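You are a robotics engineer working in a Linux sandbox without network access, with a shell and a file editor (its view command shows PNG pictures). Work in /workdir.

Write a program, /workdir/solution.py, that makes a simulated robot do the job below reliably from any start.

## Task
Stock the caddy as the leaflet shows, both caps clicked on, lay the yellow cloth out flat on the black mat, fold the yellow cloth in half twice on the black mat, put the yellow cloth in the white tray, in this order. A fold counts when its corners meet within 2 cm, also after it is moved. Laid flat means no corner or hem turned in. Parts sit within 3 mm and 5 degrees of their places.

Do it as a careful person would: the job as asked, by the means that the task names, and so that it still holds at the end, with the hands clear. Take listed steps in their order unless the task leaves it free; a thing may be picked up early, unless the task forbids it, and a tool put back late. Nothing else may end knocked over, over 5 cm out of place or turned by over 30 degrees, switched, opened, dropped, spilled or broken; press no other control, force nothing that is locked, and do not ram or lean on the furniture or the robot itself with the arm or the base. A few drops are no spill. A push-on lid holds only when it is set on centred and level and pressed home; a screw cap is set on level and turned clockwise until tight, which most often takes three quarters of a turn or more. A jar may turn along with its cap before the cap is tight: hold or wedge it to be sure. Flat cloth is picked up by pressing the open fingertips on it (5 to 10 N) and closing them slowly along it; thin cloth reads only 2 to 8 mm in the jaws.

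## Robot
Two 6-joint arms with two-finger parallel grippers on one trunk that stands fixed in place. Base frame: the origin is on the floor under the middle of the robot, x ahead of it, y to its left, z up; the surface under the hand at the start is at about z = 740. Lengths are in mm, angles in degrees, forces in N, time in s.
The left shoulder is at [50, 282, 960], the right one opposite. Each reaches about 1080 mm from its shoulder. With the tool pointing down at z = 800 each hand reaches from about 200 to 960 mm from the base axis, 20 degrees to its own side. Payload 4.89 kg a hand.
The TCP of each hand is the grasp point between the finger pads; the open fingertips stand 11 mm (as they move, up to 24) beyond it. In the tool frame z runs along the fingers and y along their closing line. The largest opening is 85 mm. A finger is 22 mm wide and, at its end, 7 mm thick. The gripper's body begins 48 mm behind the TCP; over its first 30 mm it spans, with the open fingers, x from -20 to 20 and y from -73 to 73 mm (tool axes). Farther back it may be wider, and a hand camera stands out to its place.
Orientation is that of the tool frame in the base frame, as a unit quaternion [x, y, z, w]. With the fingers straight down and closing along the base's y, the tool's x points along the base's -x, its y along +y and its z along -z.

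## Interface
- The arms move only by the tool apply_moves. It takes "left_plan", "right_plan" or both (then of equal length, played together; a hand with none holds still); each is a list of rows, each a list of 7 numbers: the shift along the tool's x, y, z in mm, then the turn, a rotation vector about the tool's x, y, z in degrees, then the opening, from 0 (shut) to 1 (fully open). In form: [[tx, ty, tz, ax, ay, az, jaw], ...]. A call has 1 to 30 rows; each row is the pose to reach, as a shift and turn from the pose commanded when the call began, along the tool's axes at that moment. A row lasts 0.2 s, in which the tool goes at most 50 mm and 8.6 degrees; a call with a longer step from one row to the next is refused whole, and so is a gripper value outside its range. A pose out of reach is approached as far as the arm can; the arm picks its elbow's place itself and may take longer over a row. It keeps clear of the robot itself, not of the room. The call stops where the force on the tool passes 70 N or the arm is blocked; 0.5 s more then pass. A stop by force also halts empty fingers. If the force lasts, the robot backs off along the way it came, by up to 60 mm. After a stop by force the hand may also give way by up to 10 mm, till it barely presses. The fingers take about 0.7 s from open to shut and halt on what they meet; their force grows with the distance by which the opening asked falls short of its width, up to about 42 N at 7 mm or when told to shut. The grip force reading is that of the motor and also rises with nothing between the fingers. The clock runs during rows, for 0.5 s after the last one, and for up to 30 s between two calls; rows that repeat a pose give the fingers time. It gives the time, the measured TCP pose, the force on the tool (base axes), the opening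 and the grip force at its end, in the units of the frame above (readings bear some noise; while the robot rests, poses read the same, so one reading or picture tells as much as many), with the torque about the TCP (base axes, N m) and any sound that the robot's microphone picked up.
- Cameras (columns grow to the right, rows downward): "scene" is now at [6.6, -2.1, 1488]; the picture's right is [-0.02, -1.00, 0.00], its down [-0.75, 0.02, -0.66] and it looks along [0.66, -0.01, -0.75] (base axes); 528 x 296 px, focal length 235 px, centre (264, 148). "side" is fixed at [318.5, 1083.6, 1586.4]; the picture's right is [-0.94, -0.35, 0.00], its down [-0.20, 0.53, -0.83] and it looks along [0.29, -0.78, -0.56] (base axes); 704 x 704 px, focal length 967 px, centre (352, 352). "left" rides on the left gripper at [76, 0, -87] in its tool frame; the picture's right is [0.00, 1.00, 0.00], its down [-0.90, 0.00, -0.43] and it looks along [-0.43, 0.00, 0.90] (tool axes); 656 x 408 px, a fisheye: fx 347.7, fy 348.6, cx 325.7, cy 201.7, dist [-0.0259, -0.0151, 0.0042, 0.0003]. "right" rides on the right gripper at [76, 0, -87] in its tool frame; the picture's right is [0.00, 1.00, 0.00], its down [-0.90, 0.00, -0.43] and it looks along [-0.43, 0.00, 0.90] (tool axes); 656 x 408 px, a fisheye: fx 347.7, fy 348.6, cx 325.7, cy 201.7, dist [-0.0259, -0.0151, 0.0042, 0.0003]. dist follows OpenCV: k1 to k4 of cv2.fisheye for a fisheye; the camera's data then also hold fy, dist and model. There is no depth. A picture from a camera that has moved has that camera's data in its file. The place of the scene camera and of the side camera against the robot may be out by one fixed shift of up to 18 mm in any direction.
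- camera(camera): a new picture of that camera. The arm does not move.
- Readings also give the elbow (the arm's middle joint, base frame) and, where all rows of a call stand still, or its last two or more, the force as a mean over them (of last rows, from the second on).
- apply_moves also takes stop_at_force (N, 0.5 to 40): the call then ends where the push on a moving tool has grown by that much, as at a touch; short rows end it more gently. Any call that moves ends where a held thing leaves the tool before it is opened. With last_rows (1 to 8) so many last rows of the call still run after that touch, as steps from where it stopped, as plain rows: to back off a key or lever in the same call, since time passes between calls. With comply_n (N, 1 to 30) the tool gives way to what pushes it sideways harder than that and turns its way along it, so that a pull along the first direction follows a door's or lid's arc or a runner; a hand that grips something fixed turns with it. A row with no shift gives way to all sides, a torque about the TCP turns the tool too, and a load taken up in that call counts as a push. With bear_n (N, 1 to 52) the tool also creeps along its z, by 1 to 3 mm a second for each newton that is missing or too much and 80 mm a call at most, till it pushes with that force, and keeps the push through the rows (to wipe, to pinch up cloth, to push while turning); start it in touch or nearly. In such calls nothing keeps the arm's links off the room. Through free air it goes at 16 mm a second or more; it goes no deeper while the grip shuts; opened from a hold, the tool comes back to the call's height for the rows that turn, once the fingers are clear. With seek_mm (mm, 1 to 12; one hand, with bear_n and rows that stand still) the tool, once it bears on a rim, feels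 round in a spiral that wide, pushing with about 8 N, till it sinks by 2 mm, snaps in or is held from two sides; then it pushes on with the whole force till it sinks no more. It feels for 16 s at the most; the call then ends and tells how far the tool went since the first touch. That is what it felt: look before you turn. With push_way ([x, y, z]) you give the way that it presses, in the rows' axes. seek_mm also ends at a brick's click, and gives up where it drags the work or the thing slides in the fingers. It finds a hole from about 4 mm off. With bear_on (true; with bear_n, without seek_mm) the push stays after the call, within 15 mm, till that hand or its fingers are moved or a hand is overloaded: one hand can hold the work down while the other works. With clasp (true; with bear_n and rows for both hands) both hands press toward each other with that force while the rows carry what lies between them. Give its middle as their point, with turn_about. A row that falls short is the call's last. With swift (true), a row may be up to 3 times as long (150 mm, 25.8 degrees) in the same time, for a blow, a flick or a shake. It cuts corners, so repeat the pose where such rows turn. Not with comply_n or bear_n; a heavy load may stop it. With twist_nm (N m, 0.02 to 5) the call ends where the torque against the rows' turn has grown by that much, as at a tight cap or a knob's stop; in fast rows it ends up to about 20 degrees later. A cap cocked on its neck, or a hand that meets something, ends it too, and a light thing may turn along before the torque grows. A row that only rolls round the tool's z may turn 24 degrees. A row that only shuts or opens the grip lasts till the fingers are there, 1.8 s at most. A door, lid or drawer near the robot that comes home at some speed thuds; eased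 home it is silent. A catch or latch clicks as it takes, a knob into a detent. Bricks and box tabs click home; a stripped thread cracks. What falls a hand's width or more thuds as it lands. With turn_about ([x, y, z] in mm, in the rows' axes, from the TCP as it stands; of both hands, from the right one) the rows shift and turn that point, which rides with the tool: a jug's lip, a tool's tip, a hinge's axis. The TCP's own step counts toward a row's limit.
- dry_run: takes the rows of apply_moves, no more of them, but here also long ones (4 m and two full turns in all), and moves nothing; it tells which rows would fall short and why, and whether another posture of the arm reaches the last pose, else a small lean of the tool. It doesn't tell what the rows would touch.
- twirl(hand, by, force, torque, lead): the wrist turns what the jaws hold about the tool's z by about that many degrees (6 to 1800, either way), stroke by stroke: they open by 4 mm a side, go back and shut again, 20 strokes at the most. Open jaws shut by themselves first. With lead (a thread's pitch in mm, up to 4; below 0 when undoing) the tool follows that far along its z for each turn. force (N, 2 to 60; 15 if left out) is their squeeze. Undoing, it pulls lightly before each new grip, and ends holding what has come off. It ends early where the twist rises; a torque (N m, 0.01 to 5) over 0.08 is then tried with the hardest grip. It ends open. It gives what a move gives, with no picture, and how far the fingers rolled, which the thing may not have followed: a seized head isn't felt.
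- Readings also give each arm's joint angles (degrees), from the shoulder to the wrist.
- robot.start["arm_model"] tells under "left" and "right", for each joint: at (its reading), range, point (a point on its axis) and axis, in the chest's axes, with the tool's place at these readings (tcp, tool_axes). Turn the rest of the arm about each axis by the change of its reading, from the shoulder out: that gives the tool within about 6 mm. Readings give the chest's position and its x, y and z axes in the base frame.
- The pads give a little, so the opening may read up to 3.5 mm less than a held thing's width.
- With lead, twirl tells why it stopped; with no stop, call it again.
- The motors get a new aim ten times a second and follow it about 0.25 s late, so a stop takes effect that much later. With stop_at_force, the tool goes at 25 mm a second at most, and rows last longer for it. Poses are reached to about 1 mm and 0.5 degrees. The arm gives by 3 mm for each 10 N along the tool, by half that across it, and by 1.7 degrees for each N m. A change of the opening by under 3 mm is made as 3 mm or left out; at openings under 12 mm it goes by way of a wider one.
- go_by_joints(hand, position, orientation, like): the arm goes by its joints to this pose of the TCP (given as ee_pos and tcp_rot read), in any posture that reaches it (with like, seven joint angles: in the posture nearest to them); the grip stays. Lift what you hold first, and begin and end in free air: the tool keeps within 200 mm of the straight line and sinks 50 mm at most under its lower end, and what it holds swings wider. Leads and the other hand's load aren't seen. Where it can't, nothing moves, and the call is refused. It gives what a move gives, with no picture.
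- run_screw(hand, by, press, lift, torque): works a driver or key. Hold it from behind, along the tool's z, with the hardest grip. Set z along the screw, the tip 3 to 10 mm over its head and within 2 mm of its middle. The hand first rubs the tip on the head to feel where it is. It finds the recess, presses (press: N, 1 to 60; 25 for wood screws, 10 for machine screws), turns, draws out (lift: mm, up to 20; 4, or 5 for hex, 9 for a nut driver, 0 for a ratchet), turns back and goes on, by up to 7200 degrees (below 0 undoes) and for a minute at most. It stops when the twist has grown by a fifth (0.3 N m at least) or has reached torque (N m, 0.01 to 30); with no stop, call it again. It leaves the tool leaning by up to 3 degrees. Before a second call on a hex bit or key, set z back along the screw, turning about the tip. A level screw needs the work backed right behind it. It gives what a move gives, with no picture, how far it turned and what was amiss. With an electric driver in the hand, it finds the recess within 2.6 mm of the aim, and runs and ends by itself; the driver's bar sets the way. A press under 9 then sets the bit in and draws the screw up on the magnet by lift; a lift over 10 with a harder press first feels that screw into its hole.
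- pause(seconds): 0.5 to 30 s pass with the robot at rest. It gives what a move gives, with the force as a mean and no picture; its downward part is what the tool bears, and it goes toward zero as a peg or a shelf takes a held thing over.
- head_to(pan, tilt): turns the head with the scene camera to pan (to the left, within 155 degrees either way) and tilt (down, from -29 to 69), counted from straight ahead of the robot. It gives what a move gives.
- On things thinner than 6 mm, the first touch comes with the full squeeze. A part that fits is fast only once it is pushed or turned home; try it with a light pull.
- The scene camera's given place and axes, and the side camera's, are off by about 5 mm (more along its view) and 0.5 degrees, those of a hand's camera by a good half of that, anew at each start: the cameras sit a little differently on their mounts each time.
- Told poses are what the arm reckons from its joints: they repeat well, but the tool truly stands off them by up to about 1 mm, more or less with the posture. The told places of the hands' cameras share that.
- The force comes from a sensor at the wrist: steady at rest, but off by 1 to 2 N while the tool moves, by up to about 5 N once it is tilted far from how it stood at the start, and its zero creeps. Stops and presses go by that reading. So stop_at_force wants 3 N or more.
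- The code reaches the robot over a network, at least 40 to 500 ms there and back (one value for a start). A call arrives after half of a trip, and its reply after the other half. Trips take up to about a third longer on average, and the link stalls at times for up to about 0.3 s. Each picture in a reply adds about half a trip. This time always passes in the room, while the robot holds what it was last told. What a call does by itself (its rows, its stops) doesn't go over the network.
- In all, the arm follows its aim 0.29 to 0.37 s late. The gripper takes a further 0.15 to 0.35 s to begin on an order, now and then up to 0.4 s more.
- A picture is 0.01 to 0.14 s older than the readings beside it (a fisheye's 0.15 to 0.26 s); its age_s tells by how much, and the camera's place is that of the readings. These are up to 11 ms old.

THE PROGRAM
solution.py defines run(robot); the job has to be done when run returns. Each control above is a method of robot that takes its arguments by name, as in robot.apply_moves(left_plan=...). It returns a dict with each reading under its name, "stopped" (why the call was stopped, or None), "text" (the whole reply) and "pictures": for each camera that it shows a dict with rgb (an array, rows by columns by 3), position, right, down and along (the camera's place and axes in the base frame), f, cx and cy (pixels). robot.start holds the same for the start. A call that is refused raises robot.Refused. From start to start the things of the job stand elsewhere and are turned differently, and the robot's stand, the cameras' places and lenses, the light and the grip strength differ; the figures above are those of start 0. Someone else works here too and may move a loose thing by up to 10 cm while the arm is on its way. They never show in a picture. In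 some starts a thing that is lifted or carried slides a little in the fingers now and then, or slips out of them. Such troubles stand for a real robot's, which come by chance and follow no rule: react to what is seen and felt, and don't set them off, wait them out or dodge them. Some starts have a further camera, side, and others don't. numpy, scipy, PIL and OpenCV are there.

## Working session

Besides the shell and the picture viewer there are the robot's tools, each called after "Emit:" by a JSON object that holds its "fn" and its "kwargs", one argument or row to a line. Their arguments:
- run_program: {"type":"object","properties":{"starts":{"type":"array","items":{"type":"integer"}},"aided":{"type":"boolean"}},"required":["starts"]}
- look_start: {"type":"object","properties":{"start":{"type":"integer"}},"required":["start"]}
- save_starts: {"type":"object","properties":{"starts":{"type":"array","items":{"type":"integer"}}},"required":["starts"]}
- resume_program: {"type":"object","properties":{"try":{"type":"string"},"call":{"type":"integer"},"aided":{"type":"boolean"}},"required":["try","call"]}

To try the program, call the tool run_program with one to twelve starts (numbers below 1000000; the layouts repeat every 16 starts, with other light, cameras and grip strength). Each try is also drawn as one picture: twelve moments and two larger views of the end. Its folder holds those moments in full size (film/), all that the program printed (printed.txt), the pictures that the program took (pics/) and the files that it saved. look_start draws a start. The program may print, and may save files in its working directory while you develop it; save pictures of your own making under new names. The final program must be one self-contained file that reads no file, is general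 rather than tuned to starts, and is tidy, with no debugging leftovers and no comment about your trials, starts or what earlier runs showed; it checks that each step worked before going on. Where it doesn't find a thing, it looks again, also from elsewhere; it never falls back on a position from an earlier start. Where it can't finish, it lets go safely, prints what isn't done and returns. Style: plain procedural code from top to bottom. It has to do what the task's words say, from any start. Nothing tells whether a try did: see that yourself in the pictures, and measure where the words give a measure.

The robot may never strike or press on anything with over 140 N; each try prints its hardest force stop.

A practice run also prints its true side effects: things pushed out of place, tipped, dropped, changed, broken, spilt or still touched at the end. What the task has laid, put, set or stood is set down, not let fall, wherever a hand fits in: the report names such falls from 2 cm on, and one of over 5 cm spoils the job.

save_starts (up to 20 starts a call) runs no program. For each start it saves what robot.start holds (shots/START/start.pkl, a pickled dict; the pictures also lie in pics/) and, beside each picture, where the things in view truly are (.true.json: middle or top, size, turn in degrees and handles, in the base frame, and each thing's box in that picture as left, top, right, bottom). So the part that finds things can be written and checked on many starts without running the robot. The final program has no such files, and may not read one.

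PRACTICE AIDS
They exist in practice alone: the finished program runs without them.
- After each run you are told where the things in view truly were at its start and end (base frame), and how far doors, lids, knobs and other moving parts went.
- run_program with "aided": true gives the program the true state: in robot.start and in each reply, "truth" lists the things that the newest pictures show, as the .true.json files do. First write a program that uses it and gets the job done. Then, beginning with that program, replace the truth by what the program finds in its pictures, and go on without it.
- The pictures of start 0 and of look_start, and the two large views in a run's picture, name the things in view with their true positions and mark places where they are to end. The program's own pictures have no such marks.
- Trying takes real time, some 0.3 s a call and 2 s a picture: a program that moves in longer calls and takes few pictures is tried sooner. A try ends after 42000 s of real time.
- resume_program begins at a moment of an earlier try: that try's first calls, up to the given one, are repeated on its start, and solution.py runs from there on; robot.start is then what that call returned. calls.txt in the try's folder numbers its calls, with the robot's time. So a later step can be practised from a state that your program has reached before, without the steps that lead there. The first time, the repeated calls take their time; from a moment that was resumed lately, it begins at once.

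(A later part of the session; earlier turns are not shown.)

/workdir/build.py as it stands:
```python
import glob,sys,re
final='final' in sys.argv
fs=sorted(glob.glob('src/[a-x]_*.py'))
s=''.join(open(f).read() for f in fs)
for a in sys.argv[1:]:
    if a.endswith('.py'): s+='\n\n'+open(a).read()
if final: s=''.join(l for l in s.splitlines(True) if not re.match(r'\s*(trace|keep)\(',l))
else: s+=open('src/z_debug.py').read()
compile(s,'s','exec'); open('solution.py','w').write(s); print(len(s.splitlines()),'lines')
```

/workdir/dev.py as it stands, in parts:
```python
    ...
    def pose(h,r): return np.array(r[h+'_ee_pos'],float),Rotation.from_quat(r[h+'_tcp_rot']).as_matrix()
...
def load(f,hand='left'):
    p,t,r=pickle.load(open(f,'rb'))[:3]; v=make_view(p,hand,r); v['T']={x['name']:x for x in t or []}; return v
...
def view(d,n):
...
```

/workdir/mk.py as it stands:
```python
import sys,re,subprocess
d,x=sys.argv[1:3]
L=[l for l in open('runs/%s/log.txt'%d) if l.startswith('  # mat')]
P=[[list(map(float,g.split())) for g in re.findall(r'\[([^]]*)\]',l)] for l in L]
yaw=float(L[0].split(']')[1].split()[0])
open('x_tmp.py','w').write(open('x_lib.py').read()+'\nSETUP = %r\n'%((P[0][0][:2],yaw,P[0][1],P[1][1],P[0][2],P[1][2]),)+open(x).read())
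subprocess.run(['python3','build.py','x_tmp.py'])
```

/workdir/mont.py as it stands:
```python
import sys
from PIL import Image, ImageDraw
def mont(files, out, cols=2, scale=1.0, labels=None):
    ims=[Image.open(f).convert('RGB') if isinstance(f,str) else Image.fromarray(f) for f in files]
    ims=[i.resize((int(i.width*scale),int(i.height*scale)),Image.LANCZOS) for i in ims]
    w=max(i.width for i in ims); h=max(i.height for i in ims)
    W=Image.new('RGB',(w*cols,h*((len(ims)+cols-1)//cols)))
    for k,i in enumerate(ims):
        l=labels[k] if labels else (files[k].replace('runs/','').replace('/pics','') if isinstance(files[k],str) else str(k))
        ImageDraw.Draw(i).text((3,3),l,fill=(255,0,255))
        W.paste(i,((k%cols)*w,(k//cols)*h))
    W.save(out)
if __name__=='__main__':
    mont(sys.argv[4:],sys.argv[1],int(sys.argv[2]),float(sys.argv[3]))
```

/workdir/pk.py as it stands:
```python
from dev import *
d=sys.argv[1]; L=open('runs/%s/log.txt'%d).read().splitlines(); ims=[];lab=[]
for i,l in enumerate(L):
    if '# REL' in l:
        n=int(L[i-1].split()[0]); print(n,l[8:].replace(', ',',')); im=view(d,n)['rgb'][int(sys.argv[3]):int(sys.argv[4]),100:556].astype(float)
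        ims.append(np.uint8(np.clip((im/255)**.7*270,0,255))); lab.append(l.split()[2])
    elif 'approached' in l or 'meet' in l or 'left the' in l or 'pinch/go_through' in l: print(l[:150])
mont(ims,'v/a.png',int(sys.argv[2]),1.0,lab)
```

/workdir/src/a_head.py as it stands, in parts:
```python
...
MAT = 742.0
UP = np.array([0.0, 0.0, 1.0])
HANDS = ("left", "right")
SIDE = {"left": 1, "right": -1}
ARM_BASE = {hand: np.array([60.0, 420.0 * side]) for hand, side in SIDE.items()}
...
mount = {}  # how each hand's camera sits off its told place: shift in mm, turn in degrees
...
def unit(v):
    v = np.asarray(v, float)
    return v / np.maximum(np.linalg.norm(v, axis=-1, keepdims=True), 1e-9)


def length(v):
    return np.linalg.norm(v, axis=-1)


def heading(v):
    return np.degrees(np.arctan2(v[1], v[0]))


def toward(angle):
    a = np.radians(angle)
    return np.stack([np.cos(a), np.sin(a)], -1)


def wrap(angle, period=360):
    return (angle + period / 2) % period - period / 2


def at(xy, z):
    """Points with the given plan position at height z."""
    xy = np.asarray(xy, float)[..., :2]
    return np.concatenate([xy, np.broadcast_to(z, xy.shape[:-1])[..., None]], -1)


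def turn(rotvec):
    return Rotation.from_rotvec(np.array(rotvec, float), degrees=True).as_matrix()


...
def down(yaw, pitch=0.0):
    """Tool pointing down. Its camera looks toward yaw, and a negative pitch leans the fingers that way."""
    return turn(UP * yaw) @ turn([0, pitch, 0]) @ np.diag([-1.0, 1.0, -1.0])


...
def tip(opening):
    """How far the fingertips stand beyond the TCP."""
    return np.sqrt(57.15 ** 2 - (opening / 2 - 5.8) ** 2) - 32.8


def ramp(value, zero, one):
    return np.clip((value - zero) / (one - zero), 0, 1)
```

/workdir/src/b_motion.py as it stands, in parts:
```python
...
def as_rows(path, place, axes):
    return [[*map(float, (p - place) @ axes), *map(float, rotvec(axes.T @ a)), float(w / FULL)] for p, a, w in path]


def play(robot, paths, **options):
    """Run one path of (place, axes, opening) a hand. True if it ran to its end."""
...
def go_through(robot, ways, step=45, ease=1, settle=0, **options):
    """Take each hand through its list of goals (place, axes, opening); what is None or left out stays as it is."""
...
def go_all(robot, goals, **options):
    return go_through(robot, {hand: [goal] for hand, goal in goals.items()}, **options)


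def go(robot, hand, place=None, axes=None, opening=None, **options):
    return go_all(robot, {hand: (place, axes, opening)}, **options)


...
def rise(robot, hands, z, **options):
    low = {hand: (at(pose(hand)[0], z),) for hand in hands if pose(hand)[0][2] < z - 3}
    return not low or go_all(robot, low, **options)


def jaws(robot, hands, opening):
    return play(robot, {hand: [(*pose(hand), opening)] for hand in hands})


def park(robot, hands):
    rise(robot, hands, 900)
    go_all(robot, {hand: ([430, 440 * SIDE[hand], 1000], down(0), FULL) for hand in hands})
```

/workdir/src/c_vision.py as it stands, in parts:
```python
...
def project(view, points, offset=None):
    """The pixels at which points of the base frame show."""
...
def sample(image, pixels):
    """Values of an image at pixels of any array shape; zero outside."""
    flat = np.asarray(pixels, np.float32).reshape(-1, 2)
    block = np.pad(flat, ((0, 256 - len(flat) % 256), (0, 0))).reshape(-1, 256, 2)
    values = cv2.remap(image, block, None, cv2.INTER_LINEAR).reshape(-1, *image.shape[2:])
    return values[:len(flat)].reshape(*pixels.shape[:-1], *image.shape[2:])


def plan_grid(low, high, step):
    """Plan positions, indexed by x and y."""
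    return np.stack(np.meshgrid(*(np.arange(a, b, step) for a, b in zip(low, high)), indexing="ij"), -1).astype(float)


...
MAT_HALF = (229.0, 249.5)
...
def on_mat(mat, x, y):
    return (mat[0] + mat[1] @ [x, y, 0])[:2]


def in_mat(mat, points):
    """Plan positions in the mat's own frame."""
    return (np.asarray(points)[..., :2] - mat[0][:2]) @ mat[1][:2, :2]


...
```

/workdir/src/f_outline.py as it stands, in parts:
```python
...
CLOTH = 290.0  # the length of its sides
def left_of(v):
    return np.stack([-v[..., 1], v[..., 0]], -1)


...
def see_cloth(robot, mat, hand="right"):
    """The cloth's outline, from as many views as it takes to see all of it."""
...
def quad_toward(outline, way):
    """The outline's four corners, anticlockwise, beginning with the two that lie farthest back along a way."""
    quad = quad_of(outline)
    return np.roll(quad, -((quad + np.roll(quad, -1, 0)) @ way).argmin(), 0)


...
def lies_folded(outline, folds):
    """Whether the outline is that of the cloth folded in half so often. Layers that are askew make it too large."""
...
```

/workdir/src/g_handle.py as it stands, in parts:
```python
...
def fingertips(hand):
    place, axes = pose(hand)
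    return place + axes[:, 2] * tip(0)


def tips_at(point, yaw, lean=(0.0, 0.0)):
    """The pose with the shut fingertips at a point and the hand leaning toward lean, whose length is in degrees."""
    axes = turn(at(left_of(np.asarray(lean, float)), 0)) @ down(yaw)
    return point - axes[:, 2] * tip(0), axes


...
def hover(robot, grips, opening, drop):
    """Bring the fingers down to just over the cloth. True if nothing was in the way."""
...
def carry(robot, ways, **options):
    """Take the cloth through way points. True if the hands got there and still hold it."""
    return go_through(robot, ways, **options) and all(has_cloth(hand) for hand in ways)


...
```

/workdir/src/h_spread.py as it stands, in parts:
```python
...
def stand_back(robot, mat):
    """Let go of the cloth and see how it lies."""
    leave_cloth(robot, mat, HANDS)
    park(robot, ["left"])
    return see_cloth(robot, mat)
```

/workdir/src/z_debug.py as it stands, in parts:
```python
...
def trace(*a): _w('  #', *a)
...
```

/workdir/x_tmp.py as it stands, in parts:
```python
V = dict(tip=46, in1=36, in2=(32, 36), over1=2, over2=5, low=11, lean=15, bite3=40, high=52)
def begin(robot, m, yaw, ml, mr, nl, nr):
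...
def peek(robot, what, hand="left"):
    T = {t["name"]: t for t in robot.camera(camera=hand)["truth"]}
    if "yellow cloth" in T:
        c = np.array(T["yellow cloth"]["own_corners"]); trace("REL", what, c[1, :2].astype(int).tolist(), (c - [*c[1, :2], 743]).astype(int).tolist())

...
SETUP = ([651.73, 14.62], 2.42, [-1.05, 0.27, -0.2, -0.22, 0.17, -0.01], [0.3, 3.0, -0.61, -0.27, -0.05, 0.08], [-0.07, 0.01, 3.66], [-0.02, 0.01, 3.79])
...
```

View /workdir/v/a.png

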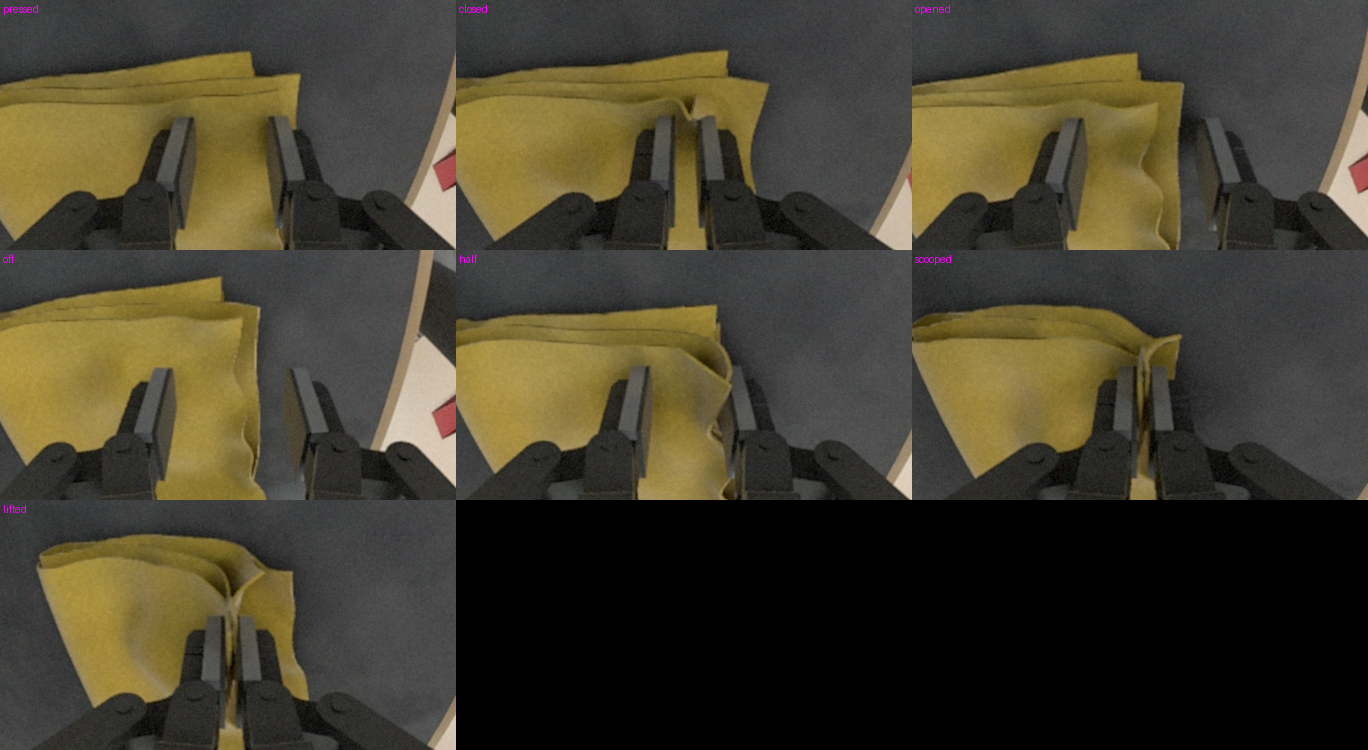

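```bash
cd /workdir && cat > t13.py <<'E'
from dev import *
import re
ims=[];lab=[]
for s in range(160,172):
    d='037_start%d'%s
    L=[l for l in open('runs/%s/log.txt'%d) if l.startswith('  # mat')]
    m=list(map(float,re.findall(r'\[([^]]*)\]',L[0])[0].split())); yaw=float(L[0].split(']')[1].split()[0])
    mat=[np.array(m),turn(UP*yaw)]
    view(d,12); mt=dict(mount); v=view(d,9); mount.update(mt)
    g=plan_grid((-260,150),(-200,210),0.5); P=at(g@mat[1][:2,:2].T+mat[0][:2],741)
    im=sample(v['rgb'],project(v,P)); im=np.uint8(np.clip((im/255)**.7*270,0,255)); im[::20,:8]=(255,0,0)
    ims.append(im[::-1].copy()); lab.append(str(s)); print(s,np.round(m[:2]),round(yaw),in_mat(mat,v['position']).round(),end='; ')
mont(ims,'v/a.png',12,1.0,lab)
E
python3 t13.py
```

```text
160 [682. -22.] -1 [-175.  280.]; 161 [702. -36.] 2 [-168.  279.]; 162 [618.  -1.] -4 [-180.  281.]; 163 [682.  36.] 7 [-168.  279.]; 164 [582.  41.] 4 [-171.  281.]; 165 [654. 117.] 4 [-193.  129.]; 166 [557.  -3.] -7 [-185.  279.]; 167 [696. -38.] 0 [-171.  279.]; 168 [595. 105.] 6 [-199.  131.]; 169 [554. -88.] 2 [-152.  274.]; 170 [652.  14.] 2 [-172.  281.]; 171 [692.  85.] 1 [-190.  130.]; 
```

View /workdir/v/a.png

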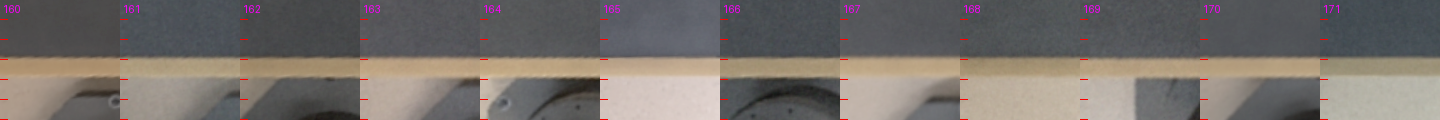

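```bash
cd /workdir && cat > x_edge.py <<'E'
TABLE_EDGE = -MAT_HALF[0] - 10
V.update(hang=28, tilt=35, depth=24, splay=6, apart=100, lean2=15, low2=9, over2=0)

def slide(robot, place, by, swing_by=0.0, yaw=0.0):
    """Press the open fingertips on the cloth and move it over the mat, all its layers as one."""
    grip = (place - 35 * toward(yaw + 90), toward(yaw + 90), yaw)
    if hover(robot, {"right": grip}, 70, 0):
        play(robot, {"right": [(*pose("right"), 70)] * 9}, bear_n=5)
        start = pose("right")[0]
        shares = np.linspace(0, 1, int(max(length(by) / 12, abs(swing_by) / 7.5)) + 2)[1:]
        play(robot, {"right": [(start + share * at(by, 0), down(yaw + share * swing_by), 70) for share in [*shares, 1]]}, bear_n=5)
    rise(robot, ["right"], 830, step=15)

def leaning(room, hand, lean):
    back, side = -room["mat"][1][:2, 0], SIDE[hand] * room["mat"][1][:2, 1]
    return turn(at(left_of(back), 0) * lean) @ tips_at(np.zeros(3), heading(-side), V["splay"] * side)[1]

def take_by_faces(robot, room, points):
    ahead = room["mat"][1][:, 0]
    def under(hand, lift, opening, away=0):
        axes = leaning(room, hand, V["tilt"])
        hem = at(points[hand], MAT + 1) + 36 * ((1 - np.cos(np.radians(lift))) * ahead + np.sin(np.radians(lift)) * UP) + away
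        return hem + axes[:, 2] * (V["depth"] - tip(opening)) + axes[:, 1] * np.sign(axes[:, 1] @ ahead) * opening / 2, axes, opening
    rise(robot, HANDS, 900)
    go_through(robot, {hand: [under(hand, 0, 66, -22 * ahead + 110 * UP + SIDE[hand] * 60 * room["mat"][1][:, 1]), under(hand, 0, 66, -22 * ahead + 50 * UP)] for hand in HANDS})
    go_all(robot, {hand: under(hand, 0, 66, -22 * ahead) for hand in HANDS}, step=10)
    peek(robot, "before", "right")
    go_all(robot, {hand: under(hand, 0, 66) for hand in HANDS}, step=8)
    peek(robot, "under", "right")
    lift = 90 - V["tilt"]
    play(robot, {hand: [under(hand, a, 66) for a in np.linspace(0, lift, 7)[1:]] for hand in HANDS})
    peek(robot, "up", "right")
    play(robot, {hand: [under(hand, lift, w) for w in [*np.linspace(60, 12, 9), 0, 0, 0, 0]] for hand in HANDS})
    peek(robot, "shut", "right")

def fold_away(robot, room, starts, ends):
    ahead = room["mat"][1][:2, 0]
    ways = {}
    for hand in HANDS:
        start, end = starts[hand] + V["depth"] * ahead, ends[hand] + (V["over2"] - 30) * ahead
        ways[hand] = []
        for a in np.linspace(0.35, np.pi, 9):
            axes = leaning(room, hand, V["tilt"] - (V["tilt"] + V["lean2"]) * ramp(a, 0.6, 2.6))
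            ways[hand].append((at((start + end - np.cos(a) * (end - start)) / 2, MAT + V["low2"] + (80 - V["low2"]) * np.sin(a)) - axes[:, 2] * tip(0), axes))
    carry(robot, ways, step=25, ease=2, settle=1)
    peek(robot, "over", "right")
    jaws(robot, HANDS, 45)
    peek(robot, "open", "right")
    rise(robot, HANDS, 830, step=15)
    peek(robot, "off", "right")
    peek(robot, "offL", "left")

def two_points(left, right):
    return {hand: (left + right) / 2 + side * V["apart"] / 2 * unit(left - right) for hand, side in SIDE.items()}
E
cat x_edge.py > x_e1.py; cat >> x_e1.py <<'E'
def run(robot):
    room = begin(robot, *SETUP); mat = room["mat"]; ahead = mat[1][:2, 0]
    park(robot, ["left"])
    quad = quad_toward(see_cloth(robot, mat), ahead)
    near = quad[:2].mean(0); way = unit(near - quad.mean(0))
    slide(robot, near - 60 * way, way * (in_mat(mat, near)[0] - TABLE_EDGE + V["hang"]) / -(way @ ahead))
    quad = quad_toward(see_cloth(robot, mat), ahead)
    trace("quad", in_mat(mat, quad))
    take_by_faces(robot, room, two_points(*quad[:2]))
    fold_away(robot, room, two_points(*quad[:2]), two_points(quad[3], quad[2]))
    lies_folded(stand_back(robot, mat), 2)
E
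python3 mk.py 026_start138 x_e1.py
```

```text
1718 lines
```

Emit:
{"fn": "resume_program", "kwargs": {
  "try": "041_start138",
  "call": 137,
  "aided": true
}}

```text
start 138: the program ran to its end; ended at 300 s after 42 calls; force stops 0; side effects: none; picture: runs/045_start138/film.png
truly, at the start (base frame, mm): cleaning caddy middle [627.0, 406.0, 756.0], turned -164.0 degrees; screen spray middle [761.0, 353.0, 792.0], turned 1.0 degrees; dusting brush middle [484.0, 330.0, 787.0], turned -70.0 degrees; swab tube middle [700.0, 296.0, 773.0], turned 176.0 degrees; spray cap middle [567.0, 301.0, 754.0], turned 152.0 degrees; swab tube top middle [476.0, 413.0, 750.0], turned 157.0 degrees; yellow cloth middle [932.0, -305.0, 765.0], its own corners [[919.0, -321.0, 742.0], [1030.0, -302.0, 742.0], [907.0, -366.0, 741.0], [839.0, -339.0, 741.0]], 19% lying open; black mat top [652.0, 14.0, 742.0], turned -88.0 degrees; white tray top [597.0, -354.0, 744.0], turned -88.0 degrees; white tray middle [597.0, -354.0, 752.0], turned -88.0 degrees; bit packet middle [675.0, -531.0, 748.0], turned -2.0 degrees; pick tin middle [770.0, -527.0, 748.0], turned -88.0 degrees; battery packet middle [555.0, -536.0, 748.0], turned 5.0 degrees; leaflet middle [1001.0, 31.0, 873.0], turned -86.0 degrees
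truly, at the end (base frame, mm): cleaning caddy middle [627.0, 406.0, 756.0], turned -164.0 degrees; screen spray middle [761.0, 353.0, 792.0], turned 1.0 degrees; dusting brush middle [484.0, 330.0, 787.0], turned -70.0 degrees; swab tube middle [700.0, 296.0, 773.0], turned 176.0 degrees; spray cap middle [567.0, 301.0, 754.0], turned 152.0 degrees; swab tube top middle [476.0, 413.0, 750.0], turned 157.0 degrees; yellow cloth middle [631.0, -102.0, 748.0], its own corners [[708.0, -172.0, 751.0], [699.0, -163.0, 750.0], [696.0, -170.0, 743.0], [696.0, -171.0, 746.0]], 26% lying open; black mat top [652.0, 14.0, 742.0], turned -88.0 degrees; white tray top [597.0, -354.0, 744.0], turned -88.0 degrees; leaflet middle [1001.0, 31.0, 873.0], turned -86.0 degrees
```

```bash
cd /workdir && d=$(ls runs | tail -1); python3 pk.py $d 4 130 380; grep -E 'TRUE|quad|folded|take_by_faces 13|slide ' runs/$d/log.txt | cut -c1-170
```

```text
21 take_by_faces/go_through 19 t270 2s l [399.4, -22.5, 865.9] F[-1, 2, 0] w66.0 g0 r [413.1, -242.8, 871.1] F[0, 0, 1] w65.6 g0   right hand out of r
23 before [402,-197] [[-1,-7,-6],[0,0,-3],[296,26,0],[291,22,12]]
25 under [407,-196] [[-1,-6,-8],[0,0,-5],[291,25,0],[286,21,12]]
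27 up [421,-195] [[-3,-3,23],[0,0,24],[277,24,0],[272,20,12]]
29 shut [415,-193] [[-1,-13,34],[0,0,30],[281,25,0],[275,23,12]]
31 over [672,-164] [[2,-11,38],[0,0,35],[23,-4,0],[15,-5,16]]
33 open [689,-160] [[-6,-8,31],[0,0,28],[7,-9,0],[7,-9,4]]
35 off [699,-163] [[9,-9,8],[0,0,7],[-3,-7,0],[-3,-8,3]]
36 offL [699,-163] [[9,-9,8],[0,0,7],[-3,-7,0],[-3,-8,3]]
  # TRUE [[525, -188, 746], [523, -182, 750], [816, -156, 743], [814, -161, 753]] 0.49 764.00 gaps [7, 11, 290, 292, 293, 294]
9 slide 9 t249 3s r [577.1, -114.4, 761.0] F[0, 0, 1] w70.7 g0  
10 slide 12 t252 7s r [451.5, -129.5, 759.9] F[2, 2, 6] w71.2 g1  
  # TRUE [[401, -204, 737], [402, -197, 739], [698, -171, 743], [693, -175, 755]] 0.49 762.00 gaps [7, 14, 292, 294, 297, 299]
  # quad [[-264.67  -67.32] [-259.19 -206.48] [  37.63 -190.93] [  28.51  -47.65]]
28 take_by_faces 13 t280 9s l [406.9, -83.1, 773.0] F[0, 1, 1] w3.2 g41 r [415.5, -182.9, 772.1] F[0, 1, 2] w2.7 g5  
  # TRUE [[708, -172, 751], [699, -163, 750], [696, -170, 743], [696, -171, 746]] 0.26 773.00 gaps [3, 9, 10, 13, 13, 15]
  # folded? 2 [-3.41  0.21  0.67  1.71] 7.22 10.17
```

View /workdir/v/a.png

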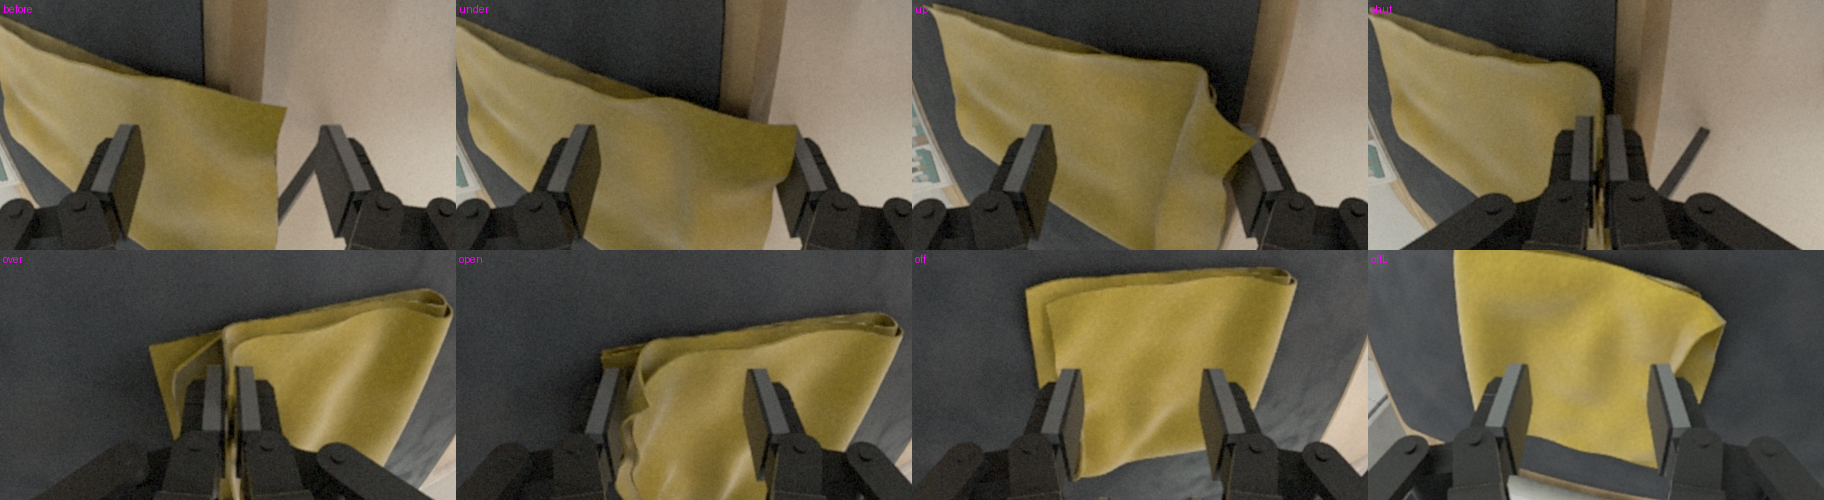

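```bash
cd /workdir && cat kin.py; python3 - <<'E'
import pickle
s=pickle.load(open('/workdir/shots/0/start.pkl','rb'))
print(s['arm_model']['right'])
E
grep -E '^2[12] ' runs/045_start138/log.txt
cat x_edge.py > x_e1.py; cat >> x_e1.py <<'E'
def run(robot):
    room = begin(robot, *SETUP); mat = room["mat"]; ahead = mat[1][:2, 0]
    park(robot, ["left"])
    go(robot, "right", [520, -100, 860], down(90))
    f = open("dry.txt", "w")
    for tilt in (0, 15, 25, 35):
        for y in (-500, -400, -300, -200, -100, 0, 100):
            axes = leaning(room, "right", tilt)
            xs = np.arange(520, 260, -10.)
            path = [(np.array([x, y, 760.]), axes, 66) for x in xs]
            r = robot.dry_run(right_plan=as_rows(path, *pose("right")))
            f.write("%s %s %s\n" % (tilt, y, r["text"].replace("\n", " | ")))
E
python3 mk.py 026_start138 x_e1.py
```

```text
import numpy as np, pickle
from scipy.spatial.transform import Rotation as Rot
ST=pickle.load(open('/workdir/shots/0/start.pkl','rb'))
AM=ST['arm_model']; CH=np.array(ST['chest position'])
J=[0,1,3,4,5,6]
def fk(h,q):
    m=AM[h]; R=np.eye(3); t=np.zeros(3); pts=[]; axes=[]
    for k,j in enumerate(J):
        p=R@np.array(m['point'][j])+t; a=R@np.array(m['axis'][j]); a/=np.linalg.norm(a)
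        pts.append(p+CH); axes.append(a)
        D=Rot.from_rotvec(a*np.radians(q[k]-m['at'][j])).as_matrix()
        R=D@R; t=D@(t-p)+p
    return R@np.array(m['tcp'])+t+CH, R@np.array(m['tool_axes']).T, np.array(pts), np.array(axes)
def ik(h,p,R,q0=None,it=40):
    q=np.array([AM[h]['at'][j] for j in J]) if q0 is None else np.array(q0,float)
    for _ in range(it):
        tp,tR,pts,ax=fk(h,q)
        e=np.r_[p-tp,200*Rot.from_matrix(R@tR.T).as_rotvec()]
        if np.linalg.norm(e)<0.2: break
        Jm=np.vstack([np.cross(ax,tp-pts).T,200*ax.T])
        dq=np.degrees(np.linalg.solve(Jm.T@Jm+100*np.eye(6),Jm.T@e))
        q+=dq*min(1,15/np.abs(dq).max())
    return q,np.linalg.norm(e)
def path(h,poses,q=None,n=10):
    q=np.array([AM[h]['at'][j] for j in J]) if q is None else q
    for p,R in poses:
        p0,R0,_,_=fk(h,q); w=Rot.from_matrix(R0.T@R).as_rotvec()
        for k in range(1,n+1):
            q,e=ik(h,p0+(np.array(p)-p0)*k/n,R0@Rot.from_rotvec(w*k/n).as_matrix(),q)
    return q,e
def aim(az,dip,roll=0):
    # fingers point to azimuth az, dip degrees below level; roll 0: camera underneath (as from tool-down pitched forward); 180: camera above
    return Rot.from_euler('z',az,degrees=True).as_matrix()@Rot.from_euler('y',-(90-dip),degrees=True).as_matrix()@np.diag([-1.,1,-1])@Rot.from_euler('z',roll,degrees=True).as_matrix()
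if __name__=='__main__':
    np.set_printoptions(precision=0,suppress=True,linewidth=200)
    for p in ([550,0,1300],[500,-50,1300],[550,-50,1250],[600,-100,1280],[500,0,1350],[700,150,760],[850,150,760]):
        q,e=path('right',[(p,aim(0,90))]); print('right hold',p,q,round(e,1))
    for az in (0,-30,-50,-70,-90):
      for dip in (0,30):
        for roll in (0,90,-90):
            q,e=path('left',[([550,0,900],aim(az,90)),([550,0,900],aim(az,dip,roll))]); tp,R,pts,ax=fk('left',q)
            print(az,dip,roll,q,round(e,1),pts[2:].ravel())
{'at': [-12.06, 15.96, 0.0, 93.55, 109.54, 89.97, -12.02], 'range': [[-170.0, 170.0], [-95.0, 112.0], [0.0, 0.0], [2.0, 164.0], [-66.0, 273.0], [-170.0, 170.0], [-175.0, 175.0]], 'point': [[60.0, -420.0, 0.0], [88.8, -285.0, 0.0], [88.8, -285.0, 0.0], [175.8, -437.6, 408.6], [537.1, -514.7, 277.7], [563.6, -390.5, 277.7], [661.5, -411.4, 177.8]], 'axis': [[0.0, 0.0, 1.0], [0.2089, 0.9779, 0.0], [0.0, 0.0, 0.0], [0.2089, 0.9779, 0.0], [-0.2089, -0.9779, 0.0], [-0.9779, 0.2089, -0.0006], [0.0007, 0.0004, -1.0]], 'slides': [False, False, False, False, False, False, False], 'tcp': [661.6, -411.3, 35.7], 'tool_axes': [[-1.0, 0.0006, -0.0007], [0.0006, 1.0, 0.0004], [0.0007, 0.0004, -1.0]]}
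21 take_by_faces/go_through 19 t270 2s l [399.4, -22.5, 865.9] F[-1, 2, 0] w66.0 g0 r [413.1, -242.8, 871.1] F[0, 0, 1] w65.6 g0   right hand out of reach, approached as f
22 take_by_faces/go_through 13 t273 2s l [400.3, -83.8, 756.8] F[-1, 1, -1] w66.0 g0 r [407.8, -182.4, 756.9] F[0, 1, 2] w65.6 g0  
1719 lines
```

Emit:
{"fn": "resume_program", "kwargs": {
  "try": "041_start138",
  "call": 137,
  "aided": true
}}

```text
start 138: the program ran to its end; ended at 243 s after 31 calls; force stops 0; side effects: none; picture: runs/046_start138/film.png
truly, at the start (base frame, mm): cleaning caddy middle [627.0, 406.0, 756.0], turned -164.0 degrees; screen spray middle [761.0, 353.0, 792.0], turned 1.0 degrees; dusting brush middle [484.0, 330.0, 787.0], turned -70.0 degrees; swab tube middle [700.0, 296.0, 773.0], turned 176.0 degrees; spray cap middle [567.0, 301.0, 754.0], turned 152.0 degrees; swab tube top middle [476.0, 413.0, 750.0], turned 157.0 degrees; yellow cloth middle [932.0, -305.0, 765.0], its own corners [[919.0, -321.0, 742.0], [1030.0, -302.0, 742.0], [907.0, -366.0, 741.0], [839.0, -339.0, 741.0]], 19% lying open; black mat top [652.0, 14.0, 742.0], turned -88.0 degrees; white tray top [597.0, -354.0, 744.0], turned -88.0 degrees; white tray middle [597.0, -354.0, 752.0], turned -88.0 degrees; bit packet middle [675.0, -531.0, 748.0], turned -2.0 degrees; pick tin middle [770.0, -527.0, 748.0], turned -88.0 degrees; battery packet middle [555.0, -536.0, 748.0], turned 5.0 degrees; leaflet middle [1001.0, 31.0, 873.0], turned -86.0 degrees
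truly, at the end (base frame, mm): cleaning caddy middle [627.0, 406.0, 756.0], turned -164.0 degrees; screen spray middle [761.0, 353.0, 792.0], turned 1.0 degrees; dusting brush middle [484.0, 330.0, 787.0], turned -70.0 degrees; swab tube middle [700.0, 296.0, 773.0], turned 176.0 degrees; spray cap middle [567.0, 301.0, 754.0], turned 152.0 degrees; swab tube top middle [476.0, 413.0, 750.0], turned 157.0 degrees; yellow cloth middle [662.0, -106.0, 746.0], its own corners [[525.0, -188.0, 746.0], [523.0, -182.0, 750.0], [816.0, -156.0, 743.0], [814.0, -161.0, 753.0]], 49% lying open; black mat top [652.0, 14.0, 742.0], turned -88.0 degrees; white tray top [597.0, -354.0, 744.0], turned -88.0 degrees; white tray middle [597.0, -354.0, 752.0], turned -88.0 degrees
```

```bash
cd /workdir && d=$(ls runs | tail -1); sed -n '25p' runs/$d/dry.txt | cut -c1-900; cut -c1-170 runs/$d/dry.txt
```

```text
35 -200 right hand would fall short: row 16, 17, 18, 19, 20, 21, 22, 23, 24, 25, 26 (row 16: the arm would meet the robot's body; short by 4.0 mm and 0.0 degrees; another posture of the arm reaches the last pose)
0 -500 right hand would fall short: row 22, 23, 24, 25, 26 (row 22: the arm would meet the robot's body; short by 4.0 mm and 0.0 degrees; another posture of the arm reach
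0 -400 right hand would fall short: row 20, 21, 22, 23, 24, 25, 26 (row 20: the arm would meet the robot's body; short by 4.0 mm and 0.0 degrees; another posture of the a
0 -300 right hand would fall short: row 22, 23, 24, 25, 26 (row 22: the arm would meet the robot's body; short by 7.0 mm and 0.0 degrees; another posture of the arm reach
0 -200 every row is in reach
0 -100 every row is in reach
0 0 every row is in reach
0 100 every row is in reach
15 -500 right hand would fall short: row 16, 17, 18, 19, 20, 21, 22, 23, 24, 25, 26 (row 16: the arm would meet the robot's body; short by 11.0 mm and 0.0 degrees; no cle
15 -400 right hand would fall short: row 13, 14, 15, 16, 17, 18, 19, 20, 21, 22, 23, 24, 25, 26 (row 13: the arm would meet the robot's body; short by 5.0 mm and 0.0 degr
15 -300 right hand would fall short: row 15, 16, 17, 18, 19, 20, 21, 22, 23, 24, 25, 26 (row 15: the arm would meet the robot's body; short by 9.0 mm and 0.0 degrees; no 
15 -200 right hand would fall short: row 21, 22, 23, 24, 25, 26 (row 21: the arm would meet the robot's body; short by 8.0 mm and 0.0 degrees; another posture of the arm 
15 -100 every row is in reach
15 0 every row is in reach
15 100 every row is in reach
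25 -500 right hand would fall short: row 11, 12, 13, 14, 15, 16, 17, 18, 19, 20, 21, 22, 23, 24, 25, 26 (row 11: the arm would meet the robot's body; short by 4.0 mm and 
25 -400 right hand would fall short: row 10, 11, 12, 13, 14, 15, 16, 17, 18, 19, 20, 21, 22, 23, 24, 25, 26 (row 10: the arm would meet the robot's body; short by 11.0 mm
25 -300 right hand would fall short: row 12, 13, 14, 15, 16, 17, 18, 19, 20, 21, 22, 23, 24, 25, 26 (row 12: the arm would meet the robot's body; short by 10.0 mm and 0.0
25 -200 right hand would fall short: row 18, 19, 20, 21, 22, 23, 24, 25, 26 (row 18: the arm would meet the robot's body; short by 4.0 mm and 0.0 degrees; another posture
25 -100 every row is in reach
25 0 every row is in reach
25 100 every row is in reach
35 -500 right hand would fall short: row 9, 10, 11, 12, 13, 14, 15, 16, 17, 18, 19, 20, 21, 22, 23, 24, 25, 26 (row 9: the arm would meet the robot's body; short by 13.0 
35 -400 right hand would fall short: row 7, 8, 9, 10, 11, 12, 13, 14, 15, 16, 17, 18, 19, 20, 21, 22, 23, 24, 25, 26 (row 7: the arm would meet the robot's body; short by
35 -300 right hand would fall short: row 9, 10, 11, 12, 13, 14, 15, 16, 17, 18, 19, 20, 21, 22, 23, 24, 25, 26 (row 9: the arm would meet the robot's body; short by 8.0 m
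35 -200 right hand would fall short: row 16, 17, 18, 19, 20, 21, 22, 23, 24, 25, 26 (row 16: the arm would meet the robot's body; short by 4.0 mm and 0.0 degrees; another
35 -100 every row is in reach
35 0 every row is in reach
35 100 every row is in reach
```

```bash
cd /workdir && python3 - <<'E'
from dev import *
d='045_start138'
o=sorted(glob.glob('runs/%s/o*.png'%d))
ims=[cv2.resize(cv2.imread(o[-1])[130:330,130:330,::-1],(400,400)), cv2.resize(cv2.imread(o[-2])[60:400,60:400,::-1],(400,400)), cv2.resize(view(d,36)['rgb'][130:330,380:580],(400,400))]
mont([np.uint8(np.clip((i/255)**.7*270,0,255)) for i in ims],'v/a.png',3,1.0,['a','b','c'])
E
```

```text
(no output)
```

View /workdir/v/a.png

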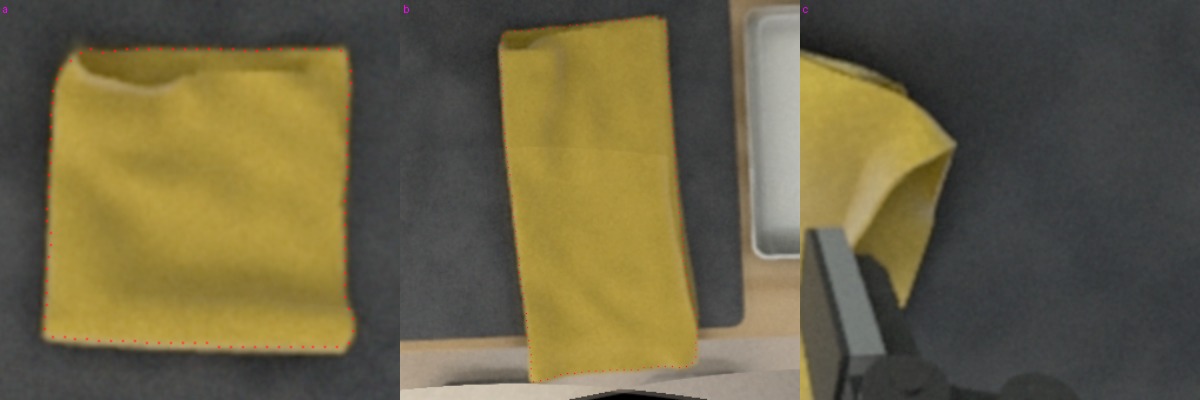

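```bash
cd /workdir && cat >> x_edge.py <<'E'

def lay_in_tray(robot, room):
    mat, tray = room["mat"], room["tray"]
    ahead = mat[1][:, 0]
    grips = {hand: fingertips(hand) for hand in HANDS}
    middle = (grips["left"] + grips["right"]) / 2
    end = at(tray[0] - (CLOTH / 4 - V["depth"] - 10) * ahead, MAT + 14)
    lean = np.clip(np.degrees(np.arcsin(min(1, (length((end + grips["right"] - middle)[:2] - ARM_BASE["right"]) - 315) / 265))), 0, 25)
    def both(point, lean):
        return {hand: (point + grips[hand] - middle - leaning(room, hand, lean)[:, 2] * tip(0), leaning(room, hand, lean)) for hand in HANDS}
    def via(*stations, **k):
        poses = [both(*s) for s in stations]
        return carry(robot, {hand: [p[hand] for p in poses] for hand in HANDS}, **k)
    via((middle + 25 * ahead + 70 * UP, 25), (middle + 100 * ahead + 175 * UP, 15), step=25, ease=3)
    peek(robot, "hanging", "right")
    via((end + 30 * ahead + 170 * UP, lean), (end + 115 * ahead + 150 * UP, lean), step=25, ease=4, settle=2)
    peek(robot, "above", "right")
    via((end + 115 * ahead + 108 * UP, lean), (end + 45 * ahead + 70 * UP, lean), step=15, ease=2)
    peek(robot, "half", "right")
    via((end + 12 * ahead + 30 * UP, lean), (end, lean), step=15, ease=2)
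    peek(robot, "down", "right")
    jaws(robot, HANDS, 36)
    peek(robot, "open", "right")
    go_through(robot, {hand: [(pose(hand)[0] + x * ahead + z * UP,) for x, z in ((-20, 3), (-30, 30), (-10, 90))] for hand in HANDS}, step=10)
    peek(robot, "off", "right")
    peek(robot, "offL", "left")
E
cat x_edge.py > x_e1.py; cat >> x_e1.py <<'E'
def run(robot):
    room = begin(robot, *SETUP); mat = room["mat"]; ahead = mat[1][:2, 0]
    quad = quad_toward(see_cloth(robot, mat), -ahead)
    middle = quad.mean(0); out = left_of(unit(quad[0] - quad[1]))
    goal = on_mat(mat, TABLE_EDGE - V["hang"] + (quad[0] - middle) @ out, -60)
    swing_by = 180 + wrap(heading(ahead) - heading(out))
    slide(robot, middle, np.zeros(2), swing_by, -70)
    peek(robot, "turned", "right")
    slide(robot, middle, goal - middle, 0, 0)
    quad = quad_toward(see_cloth(robot, mat), ahead)
    trace("quad", in_mat(mat, quad))
    take_by_faces(robot, room, two_points(*quad[:2]))
    lay_in_tray(robot, room)
    lies_folded(stand_back(robot, mat), 2)
E
sed -i 's/-22 \* ahead + 110 \* UP + SIDE\[hand\] \* 60/20 * ahead + 110 * UP + SIDE[hand] * 30/' x_edge.py x_e1.py
python3 mk.py 026_start138 x_e1.py
```

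```text
1747 lines
```

Emit:
{"fn": "resume_program", "kwargs": {
  "try": "045_start138",
  "call": 179,
  "aided": true
}}

```text
start 138: the program ran to its end; ended at 389 s after 53 calls; force stops 3, the hardest at 113 N; side effects: none; picture: runs/047_start138/film.png
truly, at the start (base frame, mm): cleaning caddy middle [627.0, 406.0, 756.0], turned -164.0 degrees; screen spray middle [761.0, 353.0, 792.0], turned 1.0 degrees; dusting brush middle [484.0, 330.0, 787.0], turned -70.0 degrees; swab tube middle [700.0, 296.0, 773.0], turned 176.0 degrees; spray cap middle [567.0, 301.0, 754.0], turned 152.0 degrees; swab tube top middle [476.0, 413.0, 750.0], turned 157.0 degrees; yellow cloth middle [932.0, -305.0, 765.0], its own corners [[919.0, -321.0, 742.0], [1030.0, -302.0, 742.0], [907.0, -366.0, 741.0], [839.0, -339.0, 741.0]], 19% lying open; black mat top [652.0, 14.0, 742.0], turned -88.0 degrees; white tray top [597.0, -354.0, 744.0], turned -88.0 degrees; white tray middle [597.0, -354.0, 752.0], turned -88.0 degrees; bit packet middle [675.0, -531.0, 748.0], turned -2.0 degrees; pick tin middle [770.0, -527.0, 748.0], turned -88.0 degrees; battery packet middle [555.0, -536.0, 748.0], turned 5.0 degrees; leaflet middle [1001.0, 31.0, 873.0], turned -86.0 degrees
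truly, at the end (base frame, mm): cleaning caddy middle [627.0, 406.0, 756.0], turned -164.0 degrees; screen spray middle [761.0, 353.0, 792.0], turned 1.0 degrees; dusting brush middle [484.0, 330.0, 787.0], turned -70.0 degrees; swab tube middle [700.0, 296.0, 773.0], turned 176.0 degrees; spray cap middle [567.0, 301.0, 754.0], turned 152.0 degrees; swab tube top middle [476.0, 413.0, 750.0], turned 157.0 degrees; yellow cloth middle [557.0, -284.0, 756.0], its own corners [[512.0, -301.0, 768.0], [509.0, -305.0, 767.0], [581.0, -145.0, 743.0], [577.0, -150.0, 755.0]], 33% lying open; black mat top [652.0, 14.0, 742.0], turned -88.0 degrees; white tray top [597.0, -354.0, 744.0], turned -88.0 degrees; leaflet middle [1001.0, 31.0, 873.0], turned -86.0 degrees
truly, parts that move: teal kit box inner wall turns from 90 (shut) to 0 (open) degrees: -0 at the start, -0 to -0 on the way, -0 at the end; teal kit box wall top turns from 90 (shut) to 0 (open) degrees: -0 at the start, -0 to -0 on the way, -0 at the end; teal kit box front wall turns from 90 (shut) to 0 (open) degrees: -0 at the start, -0 to -0 on the way, -0 at the end; teal kit box right front ear turns from 90 (shut) to 0 (open) degrees: -0 at the start, -0 to -0 on the way, -0 at the end
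```

```bash
cd /workdir && d=$(ls runs | tail -1); sed -i 's/,1.0,lab)/,0.75,lab)/' pk.py; python3 pk.py $d 4 130 380; grep -E 'TRUE|quad|folded|take_by_faces 13' runs/$d/log.txt | cut -c1-170
```

```text
11 turned [590,-29] [[2,18,14],[0,0,6],[17,19,0],[16,18,7]]
28 before [419,17] [[6,17,14],[0,0,5],[22,18,0],[20,18,7]]
30 under [419,17] [[6,17,14],[0,0,5],[22,18,0],[20,18,7]]
32 up [419,17] [[6,17,14],[0,0,6],[22,18,0],[20,18,7]]
34 shut [422,15] [[3,17,15],[0,0,7],[18,20,0],[17,19,7]]
36 hanging [429,12] [[8,8,22],[0,0,23],[12,23,0],[10,23,8]]
38 above [661,-300] [[5,2,151],[0,0,160],[-82,161,0],[-84,155,12]]
40 half [597,-303] [[5,3,82],[0,0,91],[-18,164,0],[-20,158,12]]
42 down [553,-305] [[5,3,18],[0,0,27],[26,166,0],[24,160,11]]
44 open [539,-309] [[6,4,24],[0,0,26],[41,169,0],[38,164,12]]
46 off [509,-305] [[3,4,25],[0,0,24],[72,160,0],[68,155,12]]
47 offL [509,-305] [[3,4,25],[0,0,24],[72,160,0],[68,155,12]]
  # TRUE [[708, -172, 751], [699, -163, 750], [696, -170, 743], [696, -171, 746]] 0.26 773.00 gaps [3, 9, 10, 13, 13, 15]
  # TRUE [[425, 34, 757], [419, 17, 748], [441, 35, 743], [439, 35, 750]] 0.26 770.00 gaps [7, 16, 20, 21, 27, 29]
  # quad [[-223.48   36.46] [-279.47  -93.24] [-152.21 -158.75] [ -85.2   -22.04]]
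33 take_by_faces 13 t358 4s l [431.4, 22.3, 758.5] F[-10, 1, -2] w66.0 g4 r [423.9, -68.0, 779.6] F[0, 1, 1] w47.9 g0 row 3 (left hand): the force on the tool passed its 
  # TRUE [[512, -301, 768], [509, -305, 767], [581, -145, 743], [577, -150, 755]] 0.33 790.00 gaps [5, 14, 165, 170, 172, 177]
  # folded? 2 [13.14 13.14 99.42 99.42] 80.19 79.87
```

View /workdir/v/a.png

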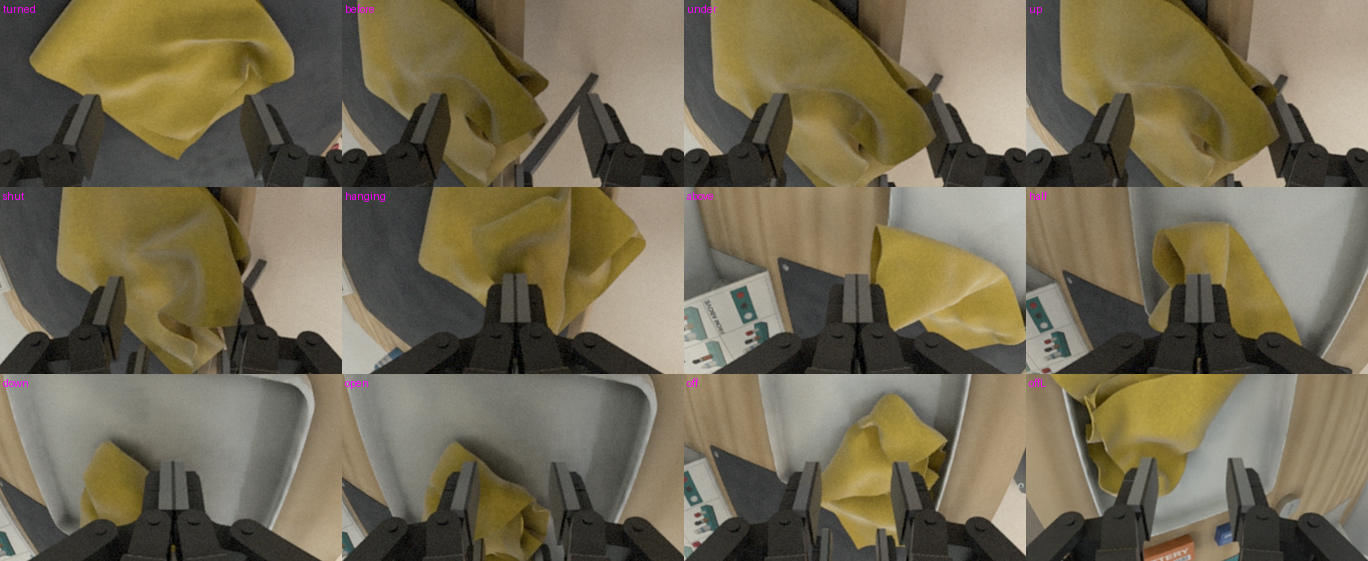

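```bash
cd /workdir && python3 - <<'E'
s=open('x_edge.py').read()
s=s.replace('''    go_all(robot, {hand: under(hand, 0, 66, -22 * ahead) for hand in HANDS}, step=10)
    peek(robot, "before", "right")
    go_all(robot, {hand: under(hand, 0, 66) for hand in HANDS}, step=8)
''','''    assert go_through(robot, {hand: [under(hand, 0, 66, -22 * ahead), under(hand, 0, 66)] for hand in HANDS}, step=5, stop_at_force=6)
''')
s+='''
def tow(robot, stations, force=14):
    """Press the open fingertips on the cloth and take it through these places and yaws, all its layers as one."""
    place, yaw = stations[0]
    grip = (place - 41 * toward(yaw + 90), toward(yaw + 90), yaw)
    if hover(robot, {"right": grip}, 82, 0):
        play(robot, {"right": [(*pose("right"), 82)] * 9}, bear_n=force)
        z = pose("right")[0][2]
        peek(robot, "pressed", "right")
        go_through(robot, {"right": [(at(place, z), down(yaw)) for place, yaw in stations[1:]]}, step=14, bear_n=force)
        peek(robot, "towed", "right")
    rise(robot, ["right"], 830, step=15)
'''
open('x_edge.py','w').write(s)
E
cat x_edge.py > x_e1.py; cat >> x_e1.py <<'E'
def run(robot):
    room = begin(robot, *SETUP); mat = room["mat"]; ahead = mat[1][:2, 0]
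    quad = quad_toward(see_cloth(robot, mat), -ahead)
    out = left_of(unit(quad[0] - quad[1]))
    pivot = on_mat(mat, 10, -45)
    stations = [(quad[:2].mean(0) - 42 * out, heading(out))]
    stations += [(pivot + 90 * toward(a) - 70 * toward(a + 90), a) for a in np.linspace(heading(out), heading(ahead) + 180, 13)]
    stations += [(on_mat(mat, TABLE_EDGE - V["hang"] + 42, 10), heading(ahead) + 180)]
    tow(robot, stations)
    quad = quad_toward(see_cloth(robot, mat), ahead)
    trace("quad", in_mat(mat, quad))
    take_by_faces(robot, room, two_points(*quad[:2]))
    lay_in_tray(robot, room)
    lies_folded(stand_back(robot, mat), 2)
E
python3 mk.py 026_start138 x_e1.py
```

```text
1757 lines
```

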